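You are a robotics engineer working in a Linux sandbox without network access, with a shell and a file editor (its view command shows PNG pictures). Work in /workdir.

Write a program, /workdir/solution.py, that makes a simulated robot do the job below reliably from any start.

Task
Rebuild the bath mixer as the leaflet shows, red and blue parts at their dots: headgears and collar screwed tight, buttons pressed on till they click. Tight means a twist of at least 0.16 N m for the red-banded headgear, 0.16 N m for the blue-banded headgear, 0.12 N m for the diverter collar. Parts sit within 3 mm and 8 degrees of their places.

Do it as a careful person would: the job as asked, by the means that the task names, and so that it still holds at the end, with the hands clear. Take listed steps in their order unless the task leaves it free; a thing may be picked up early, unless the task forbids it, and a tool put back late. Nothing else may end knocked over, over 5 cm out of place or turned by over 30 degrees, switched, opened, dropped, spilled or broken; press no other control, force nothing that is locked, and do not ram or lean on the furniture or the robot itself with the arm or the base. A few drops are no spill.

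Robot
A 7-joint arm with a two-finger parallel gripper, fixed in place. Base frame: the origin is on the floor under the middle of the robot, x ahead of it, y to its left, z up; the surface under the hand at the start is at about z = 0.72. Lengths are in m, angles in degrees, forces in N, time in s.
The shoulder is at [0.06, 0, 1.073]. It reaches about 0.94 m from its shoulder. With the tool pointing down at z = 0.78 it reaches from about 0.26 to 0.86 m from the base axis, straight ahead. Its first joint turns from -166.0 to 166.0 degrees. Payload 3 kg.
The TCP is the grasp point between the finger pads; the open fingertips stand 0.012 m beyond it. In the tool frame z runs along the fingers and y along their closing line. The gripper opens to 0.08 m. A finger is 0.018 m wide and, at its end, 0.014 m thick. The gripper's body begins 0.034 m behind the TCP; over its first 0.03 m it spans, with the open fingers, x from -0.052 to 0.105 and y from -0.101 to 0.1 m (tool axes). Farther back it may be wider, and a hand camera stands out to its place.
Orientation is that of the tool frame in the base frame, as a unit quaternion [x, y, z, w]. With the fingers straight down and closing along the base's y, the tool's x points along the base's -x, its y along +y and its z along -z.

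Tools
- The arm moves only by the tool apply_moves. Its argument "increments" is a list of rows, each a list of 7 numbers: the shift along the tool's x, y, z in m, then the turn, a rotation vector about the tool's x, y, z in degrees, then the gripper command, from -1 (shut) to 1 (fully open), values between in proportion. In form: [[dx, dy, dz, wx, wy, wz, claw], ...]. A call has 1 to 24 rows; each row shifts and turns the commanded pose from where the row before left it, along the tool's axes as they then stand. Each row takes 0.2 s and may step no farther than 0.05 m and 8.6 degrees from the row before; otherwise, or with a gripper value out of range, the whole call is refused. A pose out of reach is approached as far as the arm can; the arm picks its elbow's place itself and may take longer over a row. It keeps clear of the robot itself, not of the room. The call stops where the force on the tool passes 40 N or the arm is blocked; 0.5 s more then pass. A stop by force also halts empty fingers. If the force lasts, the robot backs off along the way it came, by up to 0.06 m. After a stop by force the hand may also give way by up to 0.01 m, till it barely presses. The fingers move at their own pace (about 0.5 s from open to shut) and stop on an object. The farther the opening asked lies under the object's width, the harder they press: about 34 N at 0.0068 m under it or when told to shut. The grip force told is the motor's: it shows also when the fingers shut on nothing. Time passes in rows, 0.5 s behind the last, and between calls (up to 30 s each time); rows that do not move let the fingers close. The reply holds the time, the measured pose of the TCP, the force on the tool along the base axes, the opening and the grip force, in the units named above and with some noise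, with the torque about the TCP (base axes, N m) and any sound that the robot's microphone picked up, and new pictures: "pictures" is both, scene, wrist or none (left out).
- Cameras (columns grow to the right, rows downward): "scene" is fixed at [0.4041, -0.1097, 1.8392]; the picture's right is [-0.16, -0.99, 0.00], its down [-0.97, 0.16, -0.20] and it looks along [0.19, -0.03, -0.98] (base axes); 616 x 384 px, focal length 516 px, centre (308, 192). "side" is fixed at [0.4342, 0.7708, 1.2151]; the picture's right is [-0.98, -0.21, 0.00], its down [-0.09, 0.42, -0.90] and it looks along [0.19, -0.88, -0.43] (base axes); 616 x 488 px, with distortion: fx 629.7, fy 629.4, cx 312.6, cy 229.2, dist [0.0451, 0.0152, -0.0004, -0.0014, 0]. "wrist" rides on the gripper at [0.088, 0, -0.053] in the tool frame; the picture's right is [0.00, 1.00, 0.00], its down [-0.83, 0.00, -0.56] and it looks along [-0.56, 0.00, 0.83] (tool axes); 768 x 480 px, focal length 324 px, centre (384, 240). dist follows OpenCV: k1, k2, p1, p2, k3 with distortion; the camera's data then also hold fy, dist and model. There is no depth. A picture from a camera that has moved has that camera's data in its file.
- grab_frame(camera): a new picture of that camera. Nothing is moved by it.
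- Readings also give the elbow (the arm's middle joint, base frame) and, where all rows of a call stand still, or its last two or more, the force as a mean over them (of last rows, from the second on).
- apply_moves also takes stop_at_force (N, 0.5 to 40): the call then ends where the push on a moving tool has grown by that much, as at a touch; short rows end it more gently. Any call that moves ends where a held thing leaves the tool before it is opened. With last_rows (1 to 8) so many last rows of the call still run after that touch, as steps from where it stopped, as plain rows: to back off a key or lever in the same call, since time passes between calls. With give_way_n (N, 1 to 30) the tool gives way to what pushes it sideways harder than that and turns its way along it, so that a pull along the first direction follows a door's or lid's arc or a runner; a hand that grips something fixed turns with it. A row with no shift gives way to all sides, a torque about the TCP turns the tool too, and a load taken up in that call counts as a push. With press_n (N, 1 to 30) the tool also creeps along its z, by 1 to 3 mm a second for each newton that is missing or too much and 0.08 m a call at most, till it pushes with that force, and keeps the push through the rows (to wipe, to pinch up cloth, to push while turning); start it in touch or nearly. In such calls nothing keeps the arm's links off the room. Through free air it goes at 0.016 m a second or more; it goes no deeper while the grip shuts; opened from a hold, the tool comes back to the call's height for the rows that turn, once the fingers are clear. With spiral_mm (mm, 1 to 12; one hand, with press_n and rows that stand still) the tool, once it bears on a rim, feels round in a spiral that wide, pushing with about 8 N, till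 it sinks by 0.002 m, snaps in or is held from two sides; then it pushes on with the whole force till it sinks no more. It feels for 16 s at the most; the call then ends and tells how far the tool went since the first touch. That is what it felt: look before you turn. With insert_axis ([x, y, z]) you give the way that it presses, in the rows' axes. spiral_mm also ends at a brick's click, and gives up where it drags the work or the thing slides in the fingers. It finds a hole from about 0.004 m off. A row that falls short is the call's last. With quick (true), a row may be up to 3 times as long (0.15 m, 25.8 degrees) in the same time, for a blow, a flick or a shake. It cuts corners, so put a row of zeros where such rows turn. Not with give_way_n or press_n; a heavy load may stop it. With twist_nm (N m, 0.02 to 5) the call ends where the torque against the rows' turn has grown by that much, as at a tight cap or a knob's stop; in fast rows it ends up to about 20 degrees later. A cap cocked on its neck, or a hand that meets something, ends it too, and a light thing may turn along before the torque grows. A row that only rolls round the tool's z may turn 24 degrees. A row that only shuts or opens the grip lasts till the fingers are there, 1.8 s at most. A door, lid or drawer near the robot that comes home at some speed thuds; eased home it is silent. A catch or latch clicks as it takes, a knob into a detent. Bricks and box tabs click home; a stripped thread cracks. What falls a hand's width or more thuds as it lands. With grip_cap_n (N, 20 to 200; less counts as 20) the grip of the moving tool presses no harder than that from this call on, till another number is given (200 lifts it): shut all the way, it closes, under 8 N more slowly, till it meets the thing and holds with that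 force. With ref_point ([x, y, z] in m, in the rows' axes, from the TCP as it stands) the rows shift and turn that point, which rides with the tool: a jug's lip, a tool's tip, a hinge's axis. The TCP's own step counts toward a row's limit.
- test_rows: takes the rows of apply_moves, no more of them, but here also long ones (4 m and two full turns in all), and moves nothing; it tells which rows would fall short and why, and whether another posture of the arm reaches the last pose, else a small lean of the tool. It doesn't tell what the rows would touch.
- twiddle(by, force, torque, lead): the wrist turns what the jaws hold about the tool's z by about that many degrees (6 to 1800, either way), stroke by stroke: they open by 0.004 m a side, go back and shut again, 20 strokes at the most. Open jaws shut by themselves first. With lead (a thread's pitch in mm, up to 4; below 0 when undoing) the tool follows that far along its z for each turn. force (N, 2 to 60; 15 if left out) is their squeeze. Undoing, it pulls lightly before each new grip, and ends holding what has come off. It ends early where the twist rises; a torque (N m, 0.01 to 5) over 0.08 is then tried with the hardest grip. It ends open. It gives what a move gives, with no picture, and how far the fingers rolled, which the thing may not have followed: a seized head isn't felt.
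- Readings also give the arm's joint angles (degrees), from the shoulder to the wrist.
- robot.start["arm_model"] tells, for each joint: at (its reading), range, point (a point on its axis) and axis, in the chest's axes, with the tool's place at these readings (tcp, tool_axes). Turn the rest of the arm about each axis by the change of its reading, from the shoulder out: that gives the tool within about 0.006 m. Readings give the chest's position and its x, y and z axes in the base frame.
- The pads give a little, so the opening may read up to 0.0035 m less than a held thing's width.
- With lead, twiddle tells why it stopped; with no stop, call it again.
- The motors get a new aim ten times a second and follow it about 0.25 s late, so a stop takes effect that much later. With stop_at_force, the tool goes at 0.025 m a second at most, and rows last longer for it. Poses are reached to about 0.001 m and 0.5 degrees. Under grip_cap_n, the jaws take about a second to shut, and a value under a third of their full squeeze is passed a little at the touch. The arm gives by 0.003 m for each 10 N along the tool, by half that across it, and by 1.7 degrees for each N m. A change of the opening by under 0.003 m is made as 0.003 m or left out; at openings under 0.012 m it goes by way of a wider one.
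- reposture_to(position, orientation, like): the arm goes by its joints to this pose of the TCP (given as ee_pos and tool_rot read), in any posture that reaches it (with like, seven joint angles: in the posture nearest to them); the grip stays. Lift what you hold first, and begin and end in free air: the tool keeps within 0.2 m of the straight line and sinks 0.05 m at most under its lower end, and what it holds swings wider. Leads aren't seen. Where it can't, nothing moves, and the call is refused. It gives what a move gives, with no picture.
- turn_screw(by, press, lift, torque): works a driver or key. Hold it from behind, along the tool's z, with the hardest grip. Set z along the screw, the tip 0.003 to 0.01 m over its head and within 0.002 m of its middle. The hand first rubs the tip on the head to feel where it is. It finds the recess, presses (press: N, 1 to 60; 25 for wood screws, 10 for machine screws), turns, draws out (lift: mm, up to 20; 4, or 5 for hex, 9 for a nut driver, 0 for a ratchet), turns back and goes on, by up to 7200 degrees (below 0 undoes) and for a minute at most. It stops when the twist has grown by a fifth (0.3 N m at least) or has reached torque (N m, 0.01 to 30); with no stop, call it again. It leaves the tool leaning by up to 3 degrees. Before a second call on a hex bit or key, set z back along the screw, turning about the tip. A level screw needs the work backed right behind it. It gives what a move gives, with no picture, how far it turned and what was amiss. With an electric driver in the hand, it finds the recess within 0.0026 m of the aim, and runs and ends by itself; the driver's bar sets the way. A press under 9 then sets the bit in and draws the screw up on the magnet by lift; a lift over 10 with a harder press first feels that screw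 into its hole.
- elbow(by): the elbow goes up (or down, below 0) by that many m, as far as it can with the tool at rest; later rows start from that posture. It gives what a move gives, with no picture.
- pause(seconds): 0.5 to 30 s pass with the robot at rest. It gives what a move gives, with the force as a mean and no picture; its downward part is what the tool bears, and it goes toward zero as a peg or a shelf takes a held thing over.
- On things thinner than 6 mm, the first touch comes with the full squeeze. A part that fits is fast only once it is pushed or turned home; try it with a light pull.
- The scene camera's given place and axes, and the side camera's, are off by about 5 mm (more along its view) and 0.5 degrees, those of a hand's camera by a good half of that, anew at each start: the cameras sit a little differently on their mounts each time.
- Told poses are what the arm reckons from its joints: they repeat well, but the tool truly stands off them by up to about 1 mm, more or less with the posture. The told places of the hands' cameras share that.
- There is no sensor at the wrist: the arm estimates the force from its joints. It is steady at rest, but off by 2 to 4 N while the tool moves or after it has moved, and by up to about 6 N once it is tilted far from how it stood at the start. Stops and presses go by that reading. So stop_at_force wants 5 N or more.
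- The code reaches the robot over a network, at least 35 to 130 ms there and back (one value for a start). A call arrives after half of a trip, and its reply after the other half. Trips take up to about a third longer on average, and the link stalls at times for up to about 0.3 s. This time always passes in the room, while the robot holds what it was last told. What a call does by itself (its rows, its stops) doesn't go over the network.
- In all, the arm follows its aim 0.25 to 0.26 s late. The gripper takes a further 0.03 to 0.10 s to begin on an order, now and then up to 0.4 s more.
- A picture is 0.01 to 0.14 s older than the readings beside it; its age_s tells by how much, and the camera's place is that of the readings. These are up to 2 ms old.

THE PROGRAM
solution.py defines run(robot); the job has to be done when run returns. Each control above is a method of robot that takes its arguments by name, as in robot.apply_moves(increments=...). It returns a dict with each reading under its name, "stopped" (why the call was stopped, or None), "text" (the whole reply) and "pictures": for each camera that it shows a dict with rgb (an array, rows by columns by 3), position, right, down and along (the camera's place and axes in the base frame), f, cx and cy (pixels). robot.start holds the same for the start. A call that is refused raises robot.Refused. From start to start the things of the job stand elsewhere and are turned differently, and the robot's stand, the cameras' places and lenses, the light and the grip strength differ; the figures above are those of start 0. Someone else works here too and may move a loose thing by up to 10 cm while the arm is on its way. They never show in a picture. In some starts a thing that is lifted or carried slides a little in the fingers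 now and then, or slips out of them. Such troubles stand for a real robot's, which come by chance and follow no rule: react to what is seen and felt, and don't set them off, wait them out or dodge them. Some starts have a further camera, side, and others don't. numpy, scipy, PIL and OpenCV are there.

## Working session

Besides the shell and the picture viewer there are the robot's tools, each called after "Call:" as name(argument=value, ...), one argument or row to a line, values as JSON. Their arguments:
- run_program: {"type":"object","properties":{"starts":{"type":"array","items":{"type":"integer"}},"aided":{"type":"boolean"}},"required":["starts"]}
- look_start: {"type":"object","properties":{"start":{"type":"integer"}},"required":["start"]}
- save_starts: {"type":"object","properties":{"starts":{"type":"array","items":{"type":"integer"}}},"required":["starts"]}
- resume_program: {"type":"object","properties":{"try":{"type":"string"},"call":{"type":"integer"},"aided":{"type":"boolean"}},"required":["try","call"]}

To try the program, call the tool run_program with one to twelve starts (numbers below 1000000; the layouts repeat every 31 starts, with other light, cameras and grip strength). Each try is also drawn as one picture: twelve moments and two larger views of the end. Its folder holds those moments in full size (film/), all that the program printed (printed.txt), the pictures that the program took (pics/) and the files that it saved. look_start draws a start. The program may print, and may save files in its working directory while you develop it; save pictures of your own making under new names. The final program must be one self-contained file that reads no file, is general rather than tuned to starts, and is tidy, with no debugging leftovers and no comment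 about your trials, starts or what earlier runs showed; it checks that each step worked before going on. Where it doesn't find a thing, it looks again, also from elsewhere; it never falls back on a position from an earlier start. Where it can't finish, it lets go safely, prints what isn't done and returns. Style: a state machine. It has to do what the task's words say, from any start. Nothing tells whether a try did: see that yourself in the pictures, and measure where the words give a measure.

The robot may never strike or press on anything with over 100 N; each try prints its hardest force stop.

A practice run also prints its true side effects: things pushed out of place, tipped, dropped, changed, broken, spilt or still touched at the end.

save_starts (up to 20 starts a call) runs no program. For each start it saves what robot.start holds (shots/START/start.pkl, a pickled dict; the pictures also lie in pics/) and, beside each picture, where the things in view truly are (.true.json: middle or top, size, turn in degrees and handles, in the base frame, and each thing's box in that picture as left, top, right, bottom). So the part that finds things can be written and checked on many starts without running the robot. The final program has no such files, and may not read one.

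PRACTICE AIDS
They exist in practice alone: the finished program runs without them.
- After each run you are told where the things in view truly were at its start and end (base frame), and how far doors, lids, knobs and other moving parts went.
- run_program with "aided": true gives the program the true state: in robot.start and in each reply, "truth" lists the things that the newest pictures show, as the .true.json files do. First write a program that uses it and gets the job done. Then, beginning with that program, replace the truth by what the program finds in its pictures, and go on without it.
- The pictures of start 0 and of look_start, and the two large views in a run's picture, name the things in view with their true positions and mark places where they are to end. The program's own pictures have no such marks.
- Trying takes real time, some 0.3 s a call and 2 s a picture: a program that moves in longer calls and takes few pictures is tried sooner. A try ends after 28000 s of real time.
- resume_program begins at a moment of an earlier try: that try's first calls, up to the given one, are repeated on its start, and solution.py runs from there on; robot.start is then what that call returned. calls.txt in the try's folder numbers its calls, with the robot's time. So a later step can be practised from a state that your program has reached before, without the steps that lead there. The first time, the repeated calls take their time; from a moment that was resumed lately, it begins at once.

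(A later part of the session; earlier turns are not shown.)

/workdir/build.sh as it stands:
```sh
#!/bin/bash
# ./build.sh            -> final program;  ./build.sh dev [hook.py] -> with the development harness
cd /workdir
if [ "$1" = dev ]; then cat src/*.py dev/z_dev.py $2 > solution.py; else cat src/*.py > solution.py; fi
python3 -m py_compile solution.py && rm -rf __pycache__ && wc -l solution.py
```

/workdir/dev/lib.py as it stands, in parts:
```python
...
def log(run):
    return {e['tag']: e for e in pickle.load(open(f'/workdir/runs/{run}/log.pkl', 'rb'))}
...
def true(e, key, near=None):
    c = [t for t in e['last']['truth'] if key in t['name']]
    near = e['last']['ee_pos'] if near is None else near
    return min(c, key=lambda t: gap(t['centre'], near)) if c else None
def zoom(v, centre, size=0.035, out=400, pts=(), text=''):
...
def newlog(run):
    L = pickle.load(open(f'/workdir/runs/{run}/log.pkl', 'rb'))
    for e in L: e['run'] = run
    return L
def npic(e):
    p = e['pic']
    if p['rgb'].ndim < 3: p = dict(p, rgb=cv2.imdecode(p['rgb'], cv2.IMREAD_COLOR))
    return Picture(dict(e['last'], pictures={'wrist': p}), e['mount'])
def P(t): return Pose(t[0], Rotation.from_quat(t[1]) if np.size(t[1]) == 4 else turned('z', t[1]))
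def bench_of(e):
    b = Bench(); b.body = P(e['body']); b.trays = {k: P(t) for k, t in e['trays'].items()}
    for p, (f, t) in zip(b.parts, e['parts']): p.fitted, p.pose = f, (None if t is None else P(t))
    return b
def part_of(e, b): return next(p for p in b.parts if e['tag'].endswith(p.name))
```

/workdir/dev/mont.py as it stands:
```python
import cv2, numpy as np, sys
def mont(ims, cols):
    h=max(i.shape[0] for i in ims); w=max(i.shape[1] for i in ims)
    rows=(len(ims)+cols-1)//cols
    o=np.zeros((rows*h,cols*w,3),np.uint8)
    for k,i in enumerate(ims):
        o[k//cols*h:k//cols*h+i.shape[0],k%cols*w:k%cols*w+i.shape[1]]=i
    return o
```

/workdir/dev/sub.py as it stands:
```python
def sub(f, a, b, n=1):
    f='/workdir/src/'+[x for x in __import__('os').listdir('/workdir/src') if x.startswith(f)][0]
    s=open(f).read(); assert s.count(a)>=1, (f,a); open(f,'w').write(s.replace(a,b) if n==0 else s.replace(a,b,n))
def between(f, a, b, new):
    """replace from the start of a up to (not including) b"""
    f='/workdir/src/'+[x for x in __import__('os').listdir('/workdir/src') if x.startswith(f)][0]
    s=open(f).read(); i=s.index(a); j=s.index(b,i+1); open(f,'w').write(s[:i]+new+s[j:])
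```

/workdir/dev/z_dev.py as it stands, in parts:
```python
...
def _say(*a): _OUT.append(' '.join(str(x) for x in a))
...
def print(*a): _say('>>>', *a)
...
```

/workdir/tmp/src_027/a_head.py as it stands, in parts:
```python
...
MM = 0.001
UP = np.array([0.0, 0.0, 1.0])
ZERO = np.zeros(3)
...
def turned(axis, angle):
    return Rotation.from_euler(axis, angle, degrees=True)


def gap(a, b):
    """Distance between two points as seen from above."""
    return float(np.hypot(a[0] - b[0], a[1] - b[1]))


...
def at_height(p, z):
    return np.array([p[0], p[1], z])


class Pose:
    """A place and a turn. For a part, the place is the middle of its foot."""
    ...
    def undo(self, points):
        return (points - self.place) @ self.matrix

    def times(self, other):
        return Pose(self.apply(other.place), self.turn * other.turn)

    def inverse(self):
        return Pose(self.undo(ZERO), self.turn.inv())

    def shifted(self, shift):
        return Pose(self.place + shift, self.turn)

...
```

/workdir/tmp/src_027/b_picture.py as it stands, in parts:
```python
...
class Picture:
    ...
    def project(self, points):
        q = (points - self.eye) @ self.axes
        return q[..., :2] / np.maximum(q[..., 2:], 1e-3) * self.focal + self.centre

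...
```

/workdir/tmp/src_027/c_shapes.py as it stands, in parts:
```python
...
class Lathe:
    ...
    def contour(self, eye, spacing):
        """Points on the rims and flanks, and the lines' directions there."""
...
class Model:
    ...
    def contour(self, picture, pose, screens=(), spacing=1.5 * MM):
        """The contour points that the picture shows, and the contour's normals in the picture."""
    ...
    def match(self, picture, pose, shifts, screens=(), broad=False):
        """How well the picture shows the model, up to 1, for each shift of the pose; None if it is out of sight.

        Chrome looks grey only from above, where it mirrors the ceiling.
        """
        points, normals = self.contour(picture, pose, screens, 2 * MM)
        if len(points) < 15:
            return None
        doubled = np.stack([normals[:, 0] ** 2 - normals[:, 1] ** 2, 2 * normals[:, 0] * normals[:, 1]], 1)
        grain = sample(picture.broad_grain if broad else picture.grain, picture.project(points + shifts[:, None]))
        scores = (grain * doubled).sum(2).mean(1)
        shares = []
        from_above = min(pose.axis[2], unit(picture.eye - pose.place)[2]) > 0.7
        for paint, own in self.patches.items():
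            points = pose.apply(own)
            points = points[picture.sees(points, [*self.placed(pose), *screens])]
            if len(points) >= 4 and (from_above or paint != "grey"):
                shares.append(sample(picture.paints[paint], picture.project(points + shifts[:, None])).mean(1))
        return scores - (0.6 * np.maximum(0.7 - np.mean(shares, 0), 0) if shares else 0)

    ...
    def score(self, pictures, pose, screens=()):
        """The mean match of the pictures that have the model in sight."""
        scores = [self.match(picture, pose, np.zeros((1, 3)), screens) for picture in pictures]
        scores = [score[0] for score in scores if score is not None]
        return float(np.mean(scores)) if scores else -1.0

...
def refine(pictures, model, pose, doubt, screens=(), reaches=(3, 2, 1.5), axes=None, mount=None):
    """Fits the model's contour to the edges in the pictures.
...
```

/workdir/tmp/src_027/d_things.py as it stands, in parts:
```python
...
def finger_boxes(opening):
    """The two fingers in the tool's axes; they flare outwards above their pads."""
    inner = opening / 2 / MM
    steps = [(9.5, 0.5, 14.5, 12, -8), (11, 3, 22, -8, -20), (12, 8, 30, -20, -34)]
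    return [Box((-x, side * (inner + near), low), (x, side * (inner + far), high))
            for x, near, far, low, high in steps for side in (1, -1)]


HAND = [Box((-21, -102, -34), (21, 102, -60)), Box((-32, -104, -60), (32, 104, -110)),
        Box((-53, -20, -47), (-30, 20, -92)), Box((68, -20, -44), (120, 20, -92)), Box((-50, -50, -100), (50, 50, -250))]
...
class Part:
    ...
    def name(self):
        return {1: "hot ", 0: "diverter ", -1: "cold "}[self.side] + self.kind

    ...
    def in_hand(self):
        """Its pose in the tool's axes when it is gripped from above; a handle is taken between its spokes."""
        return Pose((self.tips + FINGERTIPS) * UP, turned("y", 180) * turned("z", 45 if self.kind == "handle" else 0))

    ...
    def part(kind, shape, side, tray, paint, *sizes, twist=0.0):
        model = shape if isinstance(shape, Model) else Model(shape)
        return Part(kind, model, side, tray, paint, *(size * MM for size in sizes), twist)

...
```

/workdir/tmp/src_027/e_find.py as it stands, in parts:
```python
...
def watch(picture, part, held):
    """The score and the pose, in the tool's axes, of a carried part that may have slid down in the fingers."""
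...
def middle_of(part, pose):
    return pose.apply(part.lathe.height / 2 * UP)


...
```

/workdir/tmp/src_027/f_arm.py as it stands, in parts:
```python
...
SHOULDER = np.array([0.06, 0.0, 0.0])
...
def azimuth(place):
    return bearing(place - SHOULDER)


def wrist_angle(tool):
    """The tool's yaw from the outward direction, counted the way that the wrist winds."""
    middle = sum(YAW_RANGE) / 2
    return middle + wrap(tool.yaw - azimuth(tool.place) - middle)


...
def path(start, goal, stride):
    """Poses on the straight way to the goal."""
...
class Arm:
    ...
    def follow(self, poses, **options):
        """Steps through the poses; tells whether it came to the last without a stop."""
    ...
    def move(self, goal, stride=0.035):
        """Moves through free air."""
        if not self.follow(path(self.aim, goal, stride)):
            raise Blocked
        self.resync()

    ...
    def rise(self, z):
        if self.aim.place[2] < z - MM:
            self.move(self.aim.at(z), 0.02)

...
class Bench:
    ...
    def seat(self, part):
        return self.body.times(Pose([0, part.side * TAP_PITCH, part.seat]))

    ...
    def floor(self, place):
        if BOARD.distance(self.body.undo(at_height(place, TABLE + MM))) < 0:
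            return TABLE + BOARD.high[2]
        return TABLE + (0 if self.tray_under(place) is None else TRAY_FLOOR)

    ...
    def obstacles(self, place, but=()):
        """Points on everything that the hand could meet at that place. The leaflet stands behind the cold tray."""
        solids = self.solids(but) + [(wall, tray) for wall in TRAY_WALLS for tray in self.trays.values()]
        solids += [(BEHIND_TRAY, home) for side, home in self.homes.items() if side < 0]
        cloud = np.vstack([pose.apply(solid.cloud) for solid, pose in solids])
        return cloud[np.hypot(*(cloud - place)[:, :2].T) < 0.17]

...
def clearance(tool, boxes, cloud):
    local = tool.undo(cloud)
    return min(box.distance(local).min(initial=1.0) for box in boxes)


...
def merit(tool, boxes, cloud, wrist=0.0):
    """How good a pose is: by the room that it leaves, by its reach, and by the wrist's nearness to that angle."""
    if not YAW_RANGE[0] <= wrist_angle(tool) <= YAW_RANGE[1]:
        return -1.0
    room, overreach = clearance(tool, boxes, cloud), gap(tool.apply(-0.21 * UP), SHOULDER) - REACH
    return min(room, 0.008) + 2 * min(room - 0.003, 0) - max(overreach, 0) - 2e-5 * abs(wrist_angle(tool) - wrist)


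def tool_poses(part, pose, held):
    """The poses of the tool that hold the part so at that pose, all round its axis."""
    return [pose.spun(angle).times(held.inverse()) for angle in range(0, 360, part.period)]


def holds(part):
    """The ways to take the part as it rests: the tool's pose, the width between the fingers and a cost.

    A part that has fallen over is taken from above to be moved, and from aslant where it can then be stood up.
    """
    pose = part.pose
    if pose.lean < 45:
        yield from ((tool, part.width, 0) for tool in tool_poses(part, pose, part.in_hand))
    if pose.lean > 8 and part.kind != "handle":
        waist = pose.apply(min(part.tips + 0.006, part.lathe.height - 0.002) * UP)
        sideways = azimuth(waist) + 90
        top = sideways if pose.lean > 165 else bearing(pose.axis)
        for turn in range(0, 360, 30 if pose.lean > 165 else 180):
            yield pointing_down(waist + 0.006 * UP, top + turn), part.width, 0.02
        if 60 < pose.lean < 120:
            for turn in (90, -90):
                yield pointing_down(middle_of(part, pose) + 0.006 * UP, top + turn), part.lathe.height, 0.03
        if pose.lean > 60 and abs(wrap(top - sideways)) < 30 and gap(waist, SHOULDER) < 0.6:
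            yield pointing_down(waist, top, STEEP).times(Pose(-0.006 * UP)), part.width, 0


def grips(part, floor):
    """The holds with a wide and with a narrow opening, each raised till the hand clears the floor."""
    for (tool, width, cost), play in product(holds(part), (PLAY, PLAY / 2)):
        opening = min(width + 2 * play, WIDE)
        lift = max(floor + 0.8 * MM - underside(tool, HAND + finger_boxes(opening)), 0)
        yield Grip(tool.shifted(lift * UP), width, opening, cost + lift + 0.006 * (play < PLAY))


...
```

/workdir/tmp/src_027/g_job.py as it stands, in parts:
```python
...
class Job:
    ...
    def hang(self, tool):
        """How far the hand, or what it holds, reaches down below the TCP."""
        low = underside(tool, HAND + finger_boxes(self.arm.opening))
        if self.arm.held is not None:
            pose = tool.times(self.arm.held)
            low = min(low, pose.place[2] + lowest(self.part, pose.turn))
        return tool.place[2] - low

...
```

View /workdir/tmp/m1.png

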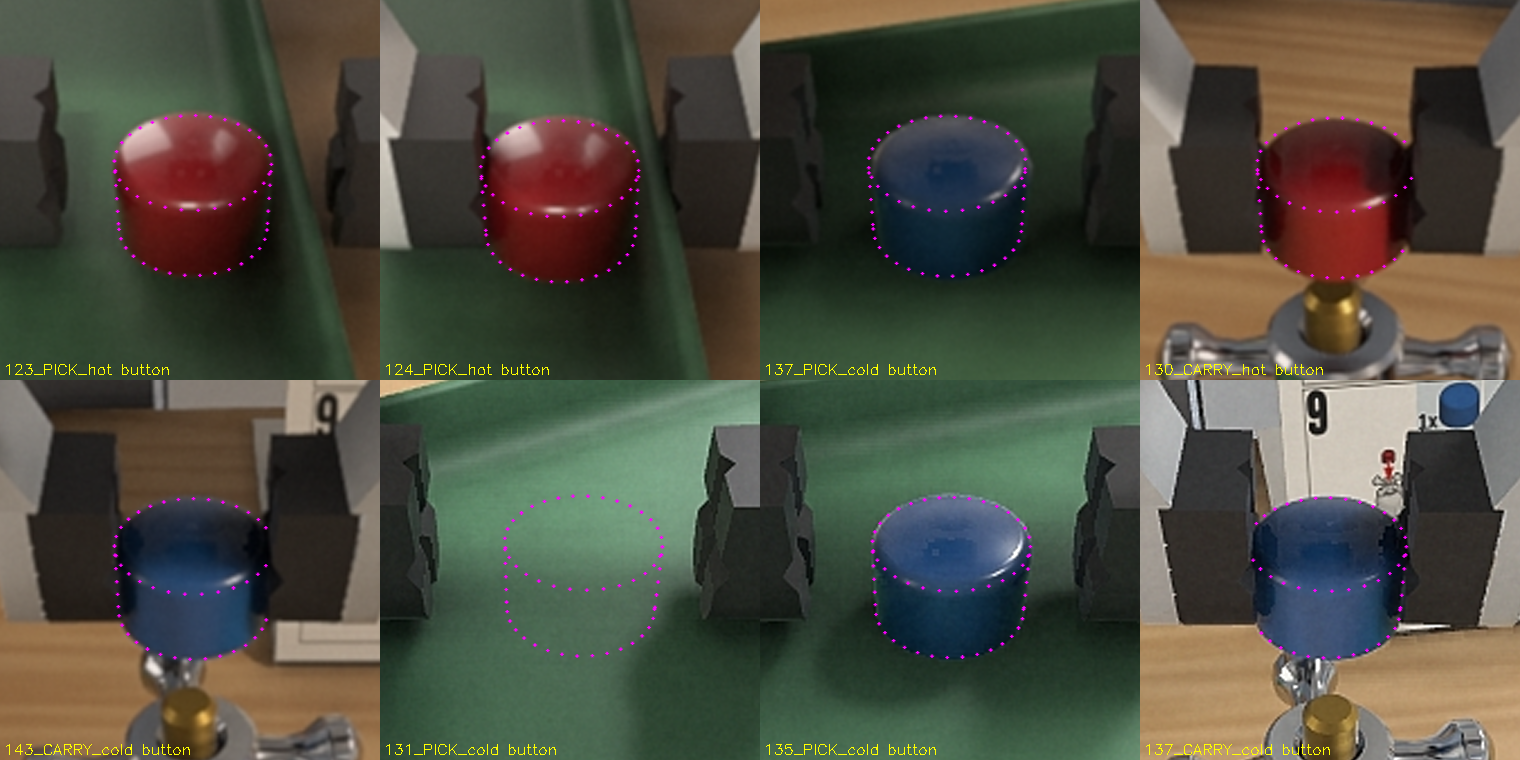

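```bash
cd /workdir && sed -n 282,300p runs/027_start29/trace.txt | cut -c1-170; ./py - <<'EOF'
from lib import *
L=newlog('027_start27'); e=L[123]; b=bench_of(e); p=part_of(e,b); b.homes=dict(b.trays)
print('in tray', b.trays[1].undo(p.pose.place)*1000, 'reach', gap(p.pose.place,SHOULDER), azimuth(p.pose.place), b.trays[1].yaw)
cloud=b.obstacles(p.pose.place,[p])
for g in grips(p,b.floor(p.pose.place)):
    w=wrist_angle(g.tool)
    if -105<w<190 and g.opening>0.03: print('%.0f open %.0f: room %.1f closed %.1f merit %.1f'%(w,g.opening*1000,1000*clearance(g.tool,HAND+finger_boxes(g.opening),cloud),1000*clearance(g.tool,finger_boxes(g.width),cloud),1000*(merit(g.tool,HAND+finger_boxes(g.opening)+finger_boxes(g.width),cloud)-g.cost)))
v=npic(L[120]); im=np.ascontiguousarray(v.rgb[:,:,::-1])
for x in v.project(cloud): cv2.circle(im,tuple(int(t) for t in x),0,(255,0,255),-1)
cv2.imwrite('tmp/m1.png',im)
EOF
```

```text
    goal-seat [-0.5 -0.2  0. ] F [-1.1, -1.9, -1.2]
INSERT cold button t 1070.0
    held #138 0.12 [-0.4  0.  24.4] lean 0.4 w 18.7 err [  0.1  -0.1 -11.2] tilt 0 yaw -79.0
    goal-seat [-0.2 -0.2  0. ] F [-0.1, -0.8, -2.2]
PRESS cold button t 1084.0
    stop in row 23: the force on the tool c snap F [-3.2, 1.7, 1.2] T -0.06 wrist 2 w 0.0 z 0.8725 
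CHECK cold button t 1094.9
    on_ #140 0.77 z 128.1 lean 0.0 yaw 0.0 err [-0.2  1.  -0.9] tilt 0 yaw -78.0
>>> The cold button is fitted.
NEXT_PART cold button t 1103.0
RETURN_TRAYS  t 1103.0
PARK  t 1112.5
>>> The mixer is rebuilt.
settle rms [0.3 0.3 0.3] | >>> The mixer is rebuilt.
in tray [ 97.9826 -38.203    3.678 ] reach 0.7666977194763468 65.07680601665709 44.13467025756836
-65 open 36: room -4.1 closed -6.1 merit -25.5
-55 open 36: room -5.2 closed -6.6 merit -26.8
-45 open 36: room -5.1 closed -6.4 merit -26.1
-35 open 36: room -4.6 closed -4.2 merit -20.6
-25 open 36: room -2.4 closed -2.0 merit -13.7
-15 open 36: room -3.4 closed -2.1 merit -16.4
-5 open 36: room -5.2 closed -5.1 merit -21.6
5 open 36: room -6.6 closed -6.1 merit -25.9
15 open 36: room -6.5 closed -6.2 merit -25.7
25 open 36: room -2.2 closed -5.2 merit -22.1
35 open 36: room -0.6 closed -5.2 merit -22.3
45 open 36: room 0.8 closed -4.7 merit -21.1
55 open 36: room 4.0 closed -2.9 merit -15.9
65 open 36: room 5.6 closed -2.0 merit -13.3
75 open 36: room 5.5 closed -2.5 merit -15.1
85 open 36: room 2.9 closed -3.6 merit -18.4
95 open 36: room 1.2 closed -4.1 merit -20.3
105 open 36: room -0.2 closed -5.0 merit -23.2
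115 open 36: room -4.1 closed -6.1 merit -26.5
125 open 36: room -5.2 closed -6.6 merit -28.2
135 open 36: room -5.1 closed -6.4 merit -27.9
145 open 36: room -4.6 closed -4.2 merit -22.8
155 open 36: room -2.4 closed -2.0 merit -16.3
165 open 36: room -3.4 closed -2.1 merit -19.4
175 open 36: room -5.2 closed -5.1 merit -25.0
185 open 36: room -6.6 closed -6.1 merit -29.5
-95 open 36: room 2.9 closed -3.6 merit -18.6
-85 open 36: room 1.2 closed -4.1 merit -20.1
-75 open 36: room -0.2 closed -5.0 merit -22.6
```

View /workdir/tmp/m1.png

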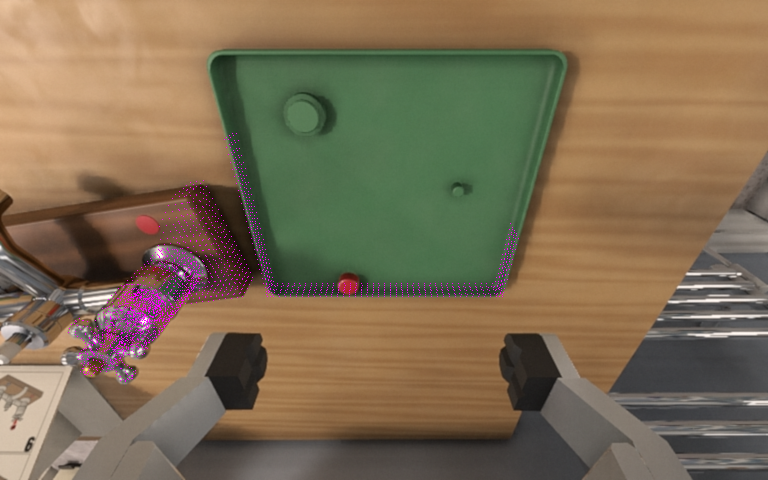

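```bash
cd /workdir && ./py - <<'EOF'
from sub import *
sub('c','''        Chrome looks grey only from above, where it mirrors the ceiling.
''','''        Chrome looks grey, and paint bright, only from above, where they mirror the ceiling.
''')
sub('c','''(from_above or paint != "grey")''','''(from_above or paint not in ("grey", "bright"))''')
sub('f','''        yield from ((tool, part.width, 0) for tool in tool_poses(part, pose, part.in_hand))
''','''        for aside in (0,) if part.kind == "handle" else (0, 0.003, -0.003):
            for tool in tool_poses(part, pose, part.in_hand.shifted([aside, 0, 0])):
                yield tool, part.width, 2 * abs(aside)
''')
EOF
cat > dev/ev_watch.py <<'EOF'
from lib import *
from multiprocessing import Pool
def one(run):
    out=[]
    for e in newlog(run):
        if e['held'] is None or not ('_CARRY_' in e['tag'] or '_INSERT_' in e['tag']): continue
        b=bench_of(e); p=part_of(e,b); v=npic(e); h=P(e['held']); t=true(e,p.kind)
        s,h2=watch(v,p,h)
        err=(middle_of(p,v.tool.times(h2))-t['centre'])*1000 if t else np.zeros(3)
        out.append((p.name.split()[-1],s,err[2],(h2.place[2]-h.place[2])*1000,run,e['tag']))
    return out
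if __name__=='__main__':
    runs=sorted(os.path.basename(os.path.dirname(p)) for pat in sys.argv[1:] for p in glob.glob(f'/workdir/runs/{pat}/log.pkl'))
    R=[r for o in Pool(2).map(one,runs) for r in o]
    for k in sorted({r[0] for r in R}):
        s=np.array([r[1] for r in R if r[0]==k]); z=np.array([r[2] for r in R if r[0]==k])
        print(k,len(s),'score min %.2f p5 %.2f med %.2f'%(s.min(),np.percentile(s,5),np.median(s)),'zerr %.1f..%.1f'%(z.min(),z.max()))
    for r in R:
        if r[1]<0.22 or abs(r[2])>1.8 or abs(r[3])>0.5: print('%s %.2f zerr %.1f slide %.1f %s %s'%r)
EOF
./py dev/ev_watch.py '027_*' '022_*'
```

```text
button 72 score min 0.03 p5 0.31 med 0.48 zerr -11.2..0.6
collar 44 score min 0.32 p5 0.41 med 0.55 zerr -1.0..1.2
handle 72 score min 0.23 p5 0.32 med 0.47 zerr -1.6..0.8
headgear 84 score min 0.22 p5 0.28 med 0.49 zerr -0.8..3.5
jumper 88 score min 0.17 p5 0.28 med 0.46 zerr -1.0..1.6
piston 48 score min 0.16 p5 0.27 med 0.41 zerr -1.2..0.9
ring 84 score min 0.40 p5 0.47 med 0.58 zerr -2.1..0.8
shroud 84 score min 0.32 p5 0.37 med 0.55 zerr -1.3..1.2
jumper 0.17 zerr -0.3 slide 0.0 022_start10 45_INSERT_cold jumper
headgear 0.24 zerr 3.5 slide 0.0 022_start11 70_CARRY_hot headgear
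headgear 0.22 zerr 3.4 slide 0.0 022_start11 71_INSERT_hot headgear
headgear 0.49 zerr 1.9 slide 0.0 022_start11 80_INSERT_cold headgear
collar 0.65 zerr -0.7 slide 0.7 022_start12 26_INSERT_diverter collar
piston 0.65 zerr 0.2 slide 9.0 022_start13 17_CARRY_diverter piston
piston 0.50 zerr -0.4 slide 1.7 022_start14 15_CARRY_diverter piston
headgear 0.65 zerr 0.7 slide 1.5 022_start19 81_CARRY_cold headgear
piston 0.56 zerr -0.1 slide 0.9 022_start6 15_CARRY_diverter piston
shroud 0.76 zerr 0.2 slide 1.0 022_start8 101_CARRY_cold shroud
handle 0.58 zerr 0.0 slide -1.7 022_start8 119_CARRY_cold handle
jumper 0.42 zerr 0.9 slide 1.0 022_start9 35_INSERT_hot jumper
headgear 0.62 zerr 0.3 slide 0.8 022_start9 84_CARRY_cold headgear
piston 0.20 zerr 0.2 slide 0.0 027_start23 17_CARRY_diverter piston
collar 0.64 zerr 1.2 slide -0.5 027_start23 26_CARRY_diverter collar
piston 0.16 zerr -0.9 slide 0.0 027_start27 16_INSERT_diverter piston
jumper 0.19 zerr 0.7 slide 0.0 027_start27 44_INSERT_cold jumper
shroud 0.65 zerr -0.9 slide 0.9 027_start28 103_INSERT_cold shroud
handle 0.56 zerr 0.8 slide -0.8 027_start29 107_INSERT_hot handle
button 0.03 zerr -11.2 slide 0.0 027_start29 138_INSERT_cold button
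ring 0.44 zerr -2.1 slide 0.0 027_start5 63_INSERT_cold ring
button 0.56 zerr -0.8 slide -1.0 027_start6 126_INSERT_hot button
```

```bash
cd /workdir && grep -n "#70\|#71" -B3 -A3 runs/022_start11/trace.txt | cut -c1-160 | head -30; ./py - <<'EOF'
from lib import *
ims=[]
for run,ns in (('022_start11',(69,70,71)),('027_start27',(16,44)),('027_start23',(17,)),('022_start10',(45,)),('022_start11',(80,))):
    L=newlog(run)
    for n in ns:
        e=L[n]; v=npic(e); b=bench_of(e); p=part_of(e,b); pose=v.tool.times(P(e['held'])) if e['held'] else p.pose
        ims.append(zoom(v,middle_of(p,pose),0.04,out=380,pts=[(p.model.contour(v,pose,spacing=.002)[0],(255,0,255))],text=e['tag']))
cv2.imwrite('tmp/m1.png',mont(ims,4))
EOF
```

```text
132-    gripped [ 0.   0.  34.1] w 17.1 g 42.1
133-CARRY hot headgear t 472.5
134-    tool wrist 38 room 13.2
135:    held #70 0.24 [ 0.   0.  34.1] lean 0.2 w 16.8 err [ 0.1 -0.5  3.5] tilt 0 yaw -31.0
136-    goal-seat [-0.3 -0.   0. ] F [-0.3, 1.6, -0.6]
137-INSERT hot headgear t 477.2
138:    held #71 0.22 [ 0.   0.  34.1] lean 0.2 w 16.8 err [-0.3 -0.5  3.4] tilt 0 yaw -31.0
139-    stop in row 13: the force on the tool c  F [0.4, 0.4, 2.3] T -0.2 wrist 38 w 16.8 z 0.8385 foot 83.9
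140-    goal-seat [-0.4 -0.   0. ] F [1.9, -1.4, 2.1]
141-SCREW hot headgear t 488.0
```

View /workdir/tmp/m1.png

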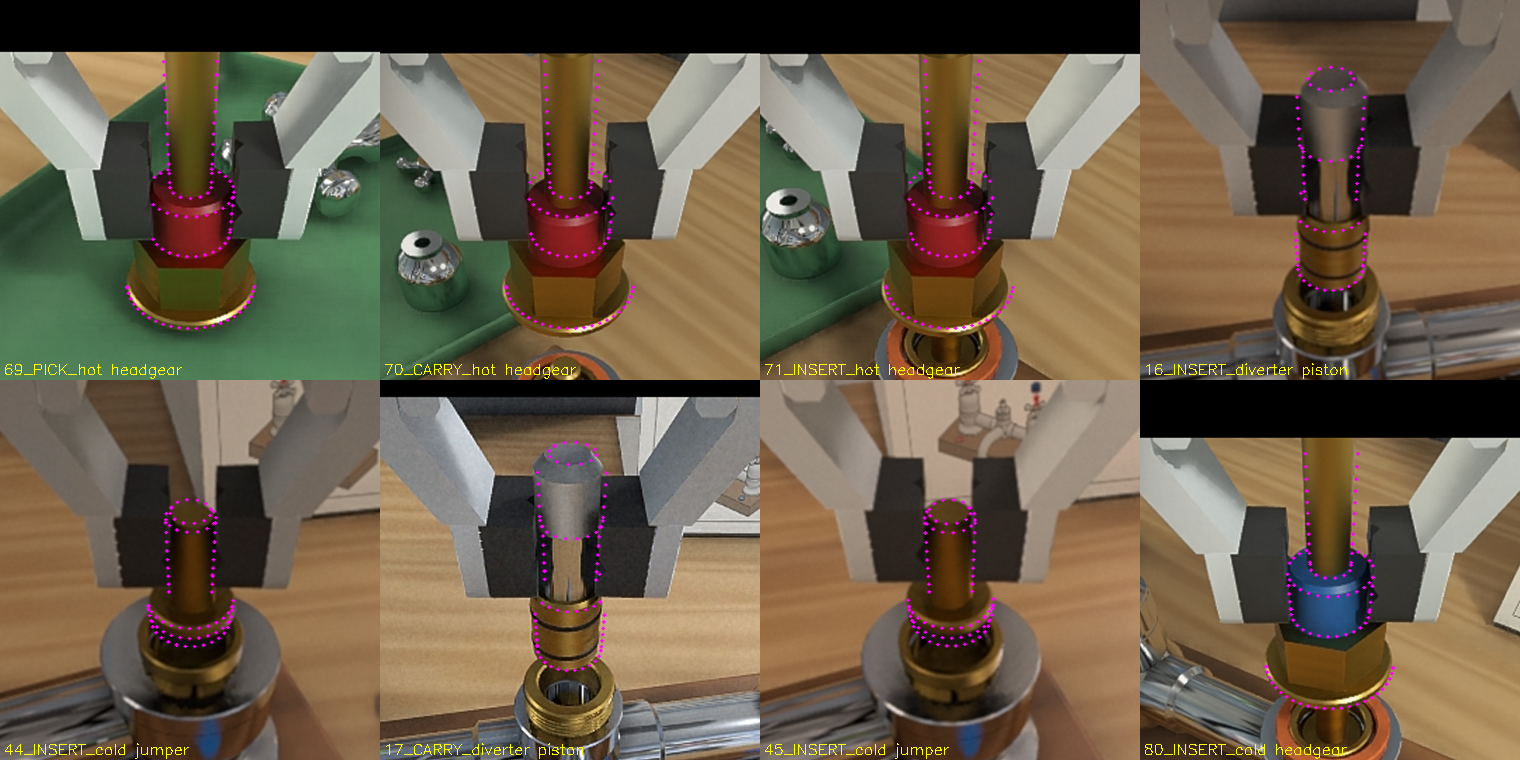

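```bash
cd /workdir && ./py - <<'EOF'
from sub import *
between('e','def watch(','def turns_at','''def watch(picture, part, held):
    """The score and the pose, in the tool's axes, of a carried part that may have slid down in the fingers."""
    tool = picture.tool
    slides = np.arange(min(part.in_hand.place[2] - held.place[2], 0) - MM, 0.015, 0.25 * MM)
    scores = [part.model.match(picture, tool.times(held), np.outer(slides, tool.axis) + aside * tool.matrix[:, 1])
              for aside in (0, 0.5 * MM, -0.5 * MM)]
    if scores[0] is None:
        return -1.0, held
    scores = np.max(scores, 0)
    best = np.argmax(scores + 0.06 * (np.abs(slides) < 0.6 * MM))
    if abs(slides[best]) < 0.6 * MM:
        return scores[best], held
    pose = tool.times(held.shifted(slides[best] * UP))
    pose = refine([picture], part.model, pose, [0.1 * MM, 0.1 * MM, 2 * MM, 0, 4, 0], axes=tool.turn)
    return max(scores[best], part.model.score([picture], pose)), tool.inverse().times(pose)


''')
EOF
./py dev/ev_watch.py '027_*' '022_*'
```

```text
button 72 score min 0.33 p5 0.39 med 0.54 zerr -1.5..0.6
collar 44 score min 0.42 p5 0.55 med 0.64 zerr -1.0..0.9
handle 72 score min 0.35 p5 0.43 med 0.52 zerr -1.6..0.8
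headgear 84 score min 0.32 p5 0.45 med 0.62 zerr -0.8..3.4
jumper 88 score min 0.23 p5 0.32 med 0.55 zerr -1.0..0.9
piston 48 score min 0.40 p5 0.42 med 0.54 zerr -1.2..0.9
ring 84 score min 0.48 p5 0.54 med 0.64 zerr -2.1..0.8
shroud 84 score min 0.43 p5 0.58 med 0.66 zerr -1.3..1.2
jumper 0.60 zerr 0.7 slide 0.9 022_start11 34_CARRY_hot jumper
jumper 0.58 zerr 0.1 slide 1.0 022_start11 35_INSERT_hot jumper
headgear 0.52 zerr 0.6 slide 2.9 022_start11 70_CARRY_hot headgear
headgear 0.32 zerr 3.4 slide 0.0 022_start11 71_INSERT_hot headgear
headgear 0.64 zerr 1.9 slide 0.0 022_start11 80_INSERT_cold headgear
collar 0.65 zerr -0.7 slide 0.7 022_start12 26_INSERT_diverter collar
piston 0.71 zerr 0.2 slide 9.0 022_start13 17_CARRY_diverter piston
piston 0.50 zerr -0.4 slide 1.7 022_start14 15_CARRY_diverter piston
headgear 0.70 zerr 0.7 slide 1.5 022_start19 81_CARRY_cold headgear
piston 0.58 zerr -0.1 slide 0.9 022_start6 15_CARRY_diverter piston
shroud 0.76 zerr 0.2 slide 1.0 022_start8 101_CARRY_cold shroud
handle 0.58 zerr 0.0 slide -1.7 022_start8 119_CARRY_cold handle
jumper 0.51 zerr 0.5 slide 0.9 022_start9 34_CARRY_hot jumper
jumper 0.45 zerr 0.9 slide 1.0 022_start9 35_INSERT_hot jumper
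headgear 0.65 zerr 0.3 slide 0.8 022_start9 84_CARRY_cold headgear
shroud 0.65 zerr -0.9 slide 0.9 027_start28 103_INSERT_cold shroud
handle 0.56 zerr 0.8 slide -0.8 027_start29 107_INSERT_hot handle
button 0.50 zerr -0.5 slide -10.7 027_start29 138_INSERT_cold button
ring 0.62 zerr -2.1 slide 0.0 027_start5 63_INSERT_cold ring
button 0.60 zerr -0.8 slide -1.0 027_start6 126_INSERT_hot button
button 0.49 zerr -0.3 slide -1.0 027_start6 134_CARRY_cold button
```

```bash
cd /workdir && cat > dev/h_inject.py <<'EOF'
def _HOOK(j):
    rng = np.random.default_rng(int(abs(j.arm.reply['ee_pos'][0]) * 1e5) + int(j.arm.reply['pictures']['wrist']['rgb'].sum()) % 1000)
    doomed = {j.bench.parts[i] for i in rng.choice(14, 5, replace=False)}
    carry = j.carry
    def troubled():
        part, arm = j.part, j.arm
        if part not in doomed: return carry()
        doomed.discard(part); mode = rng.choice(['low', 'tilt', 'far'], p=[0.2, 0.45, 0.35])
        if mode == 'far':
            arm.rise(j.bench.top + 0.012 + j.hang(arm.aim))
            arm.move(arm.aim.shifted(at_height(j.bench.seat(part).place - arm.aim.place, 0) * rng.random() * 0.85))
        else:
            arm.move(arm.aim.shifted((0.02 + 0.03 * rng.random()) * UP))
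            if mode == 'tilt': arm.move(arm.aim.times(Pose(ZERO, turned('y', rng.uniform(15, 30)))))
        arm.opening = arm.width + 0.005
        arm.follow([arm.aim.shifted(k * 0.004 * UP) for k in (1, 2, 3, 4)])
        _say('INJECT', part.name, mode)
        raise Dropped
    j.carry = troubled
EOF
./build.sh dev dev/h_inject.py; cat dev/slides.py | head -20
```

```text
1663 solution.py
import re,glob,sys
for f in sorted(glob.glob(f'/workdir/runs/{sys.argv[1]}_*/trace.txt')):
    out=[]; part=''; z=None
    for l in open(f):
        m=re.match(r'([A-Z_]+) (.*) t ([\d.]+)',l)
        if m: st,part,t=m.groups()
        m=re.search(r'gripped \[(.*?)\].* g ([\d.]+)',l)
        if m: z=float(m.group(1).split()[2]); g=m.group(2)
        m=re.search(r'held #\d+ ([-\d.]+) \[(.*?)\] lean ([\d.]+)',l)
        if m and z is not None:
            n=float(m.group(2).split()[2])
            if abs(n-z)>1: out.append(f'{part}@{st[:3]} {n-z:+.1f}/{m.group(3)}')
            z=n
        if 'slipped' in l: out.append(f'{part} OUT@{st[:3]}')
    print(f.split('/')[-2], 'g',g, t, '; '.join(out))
```

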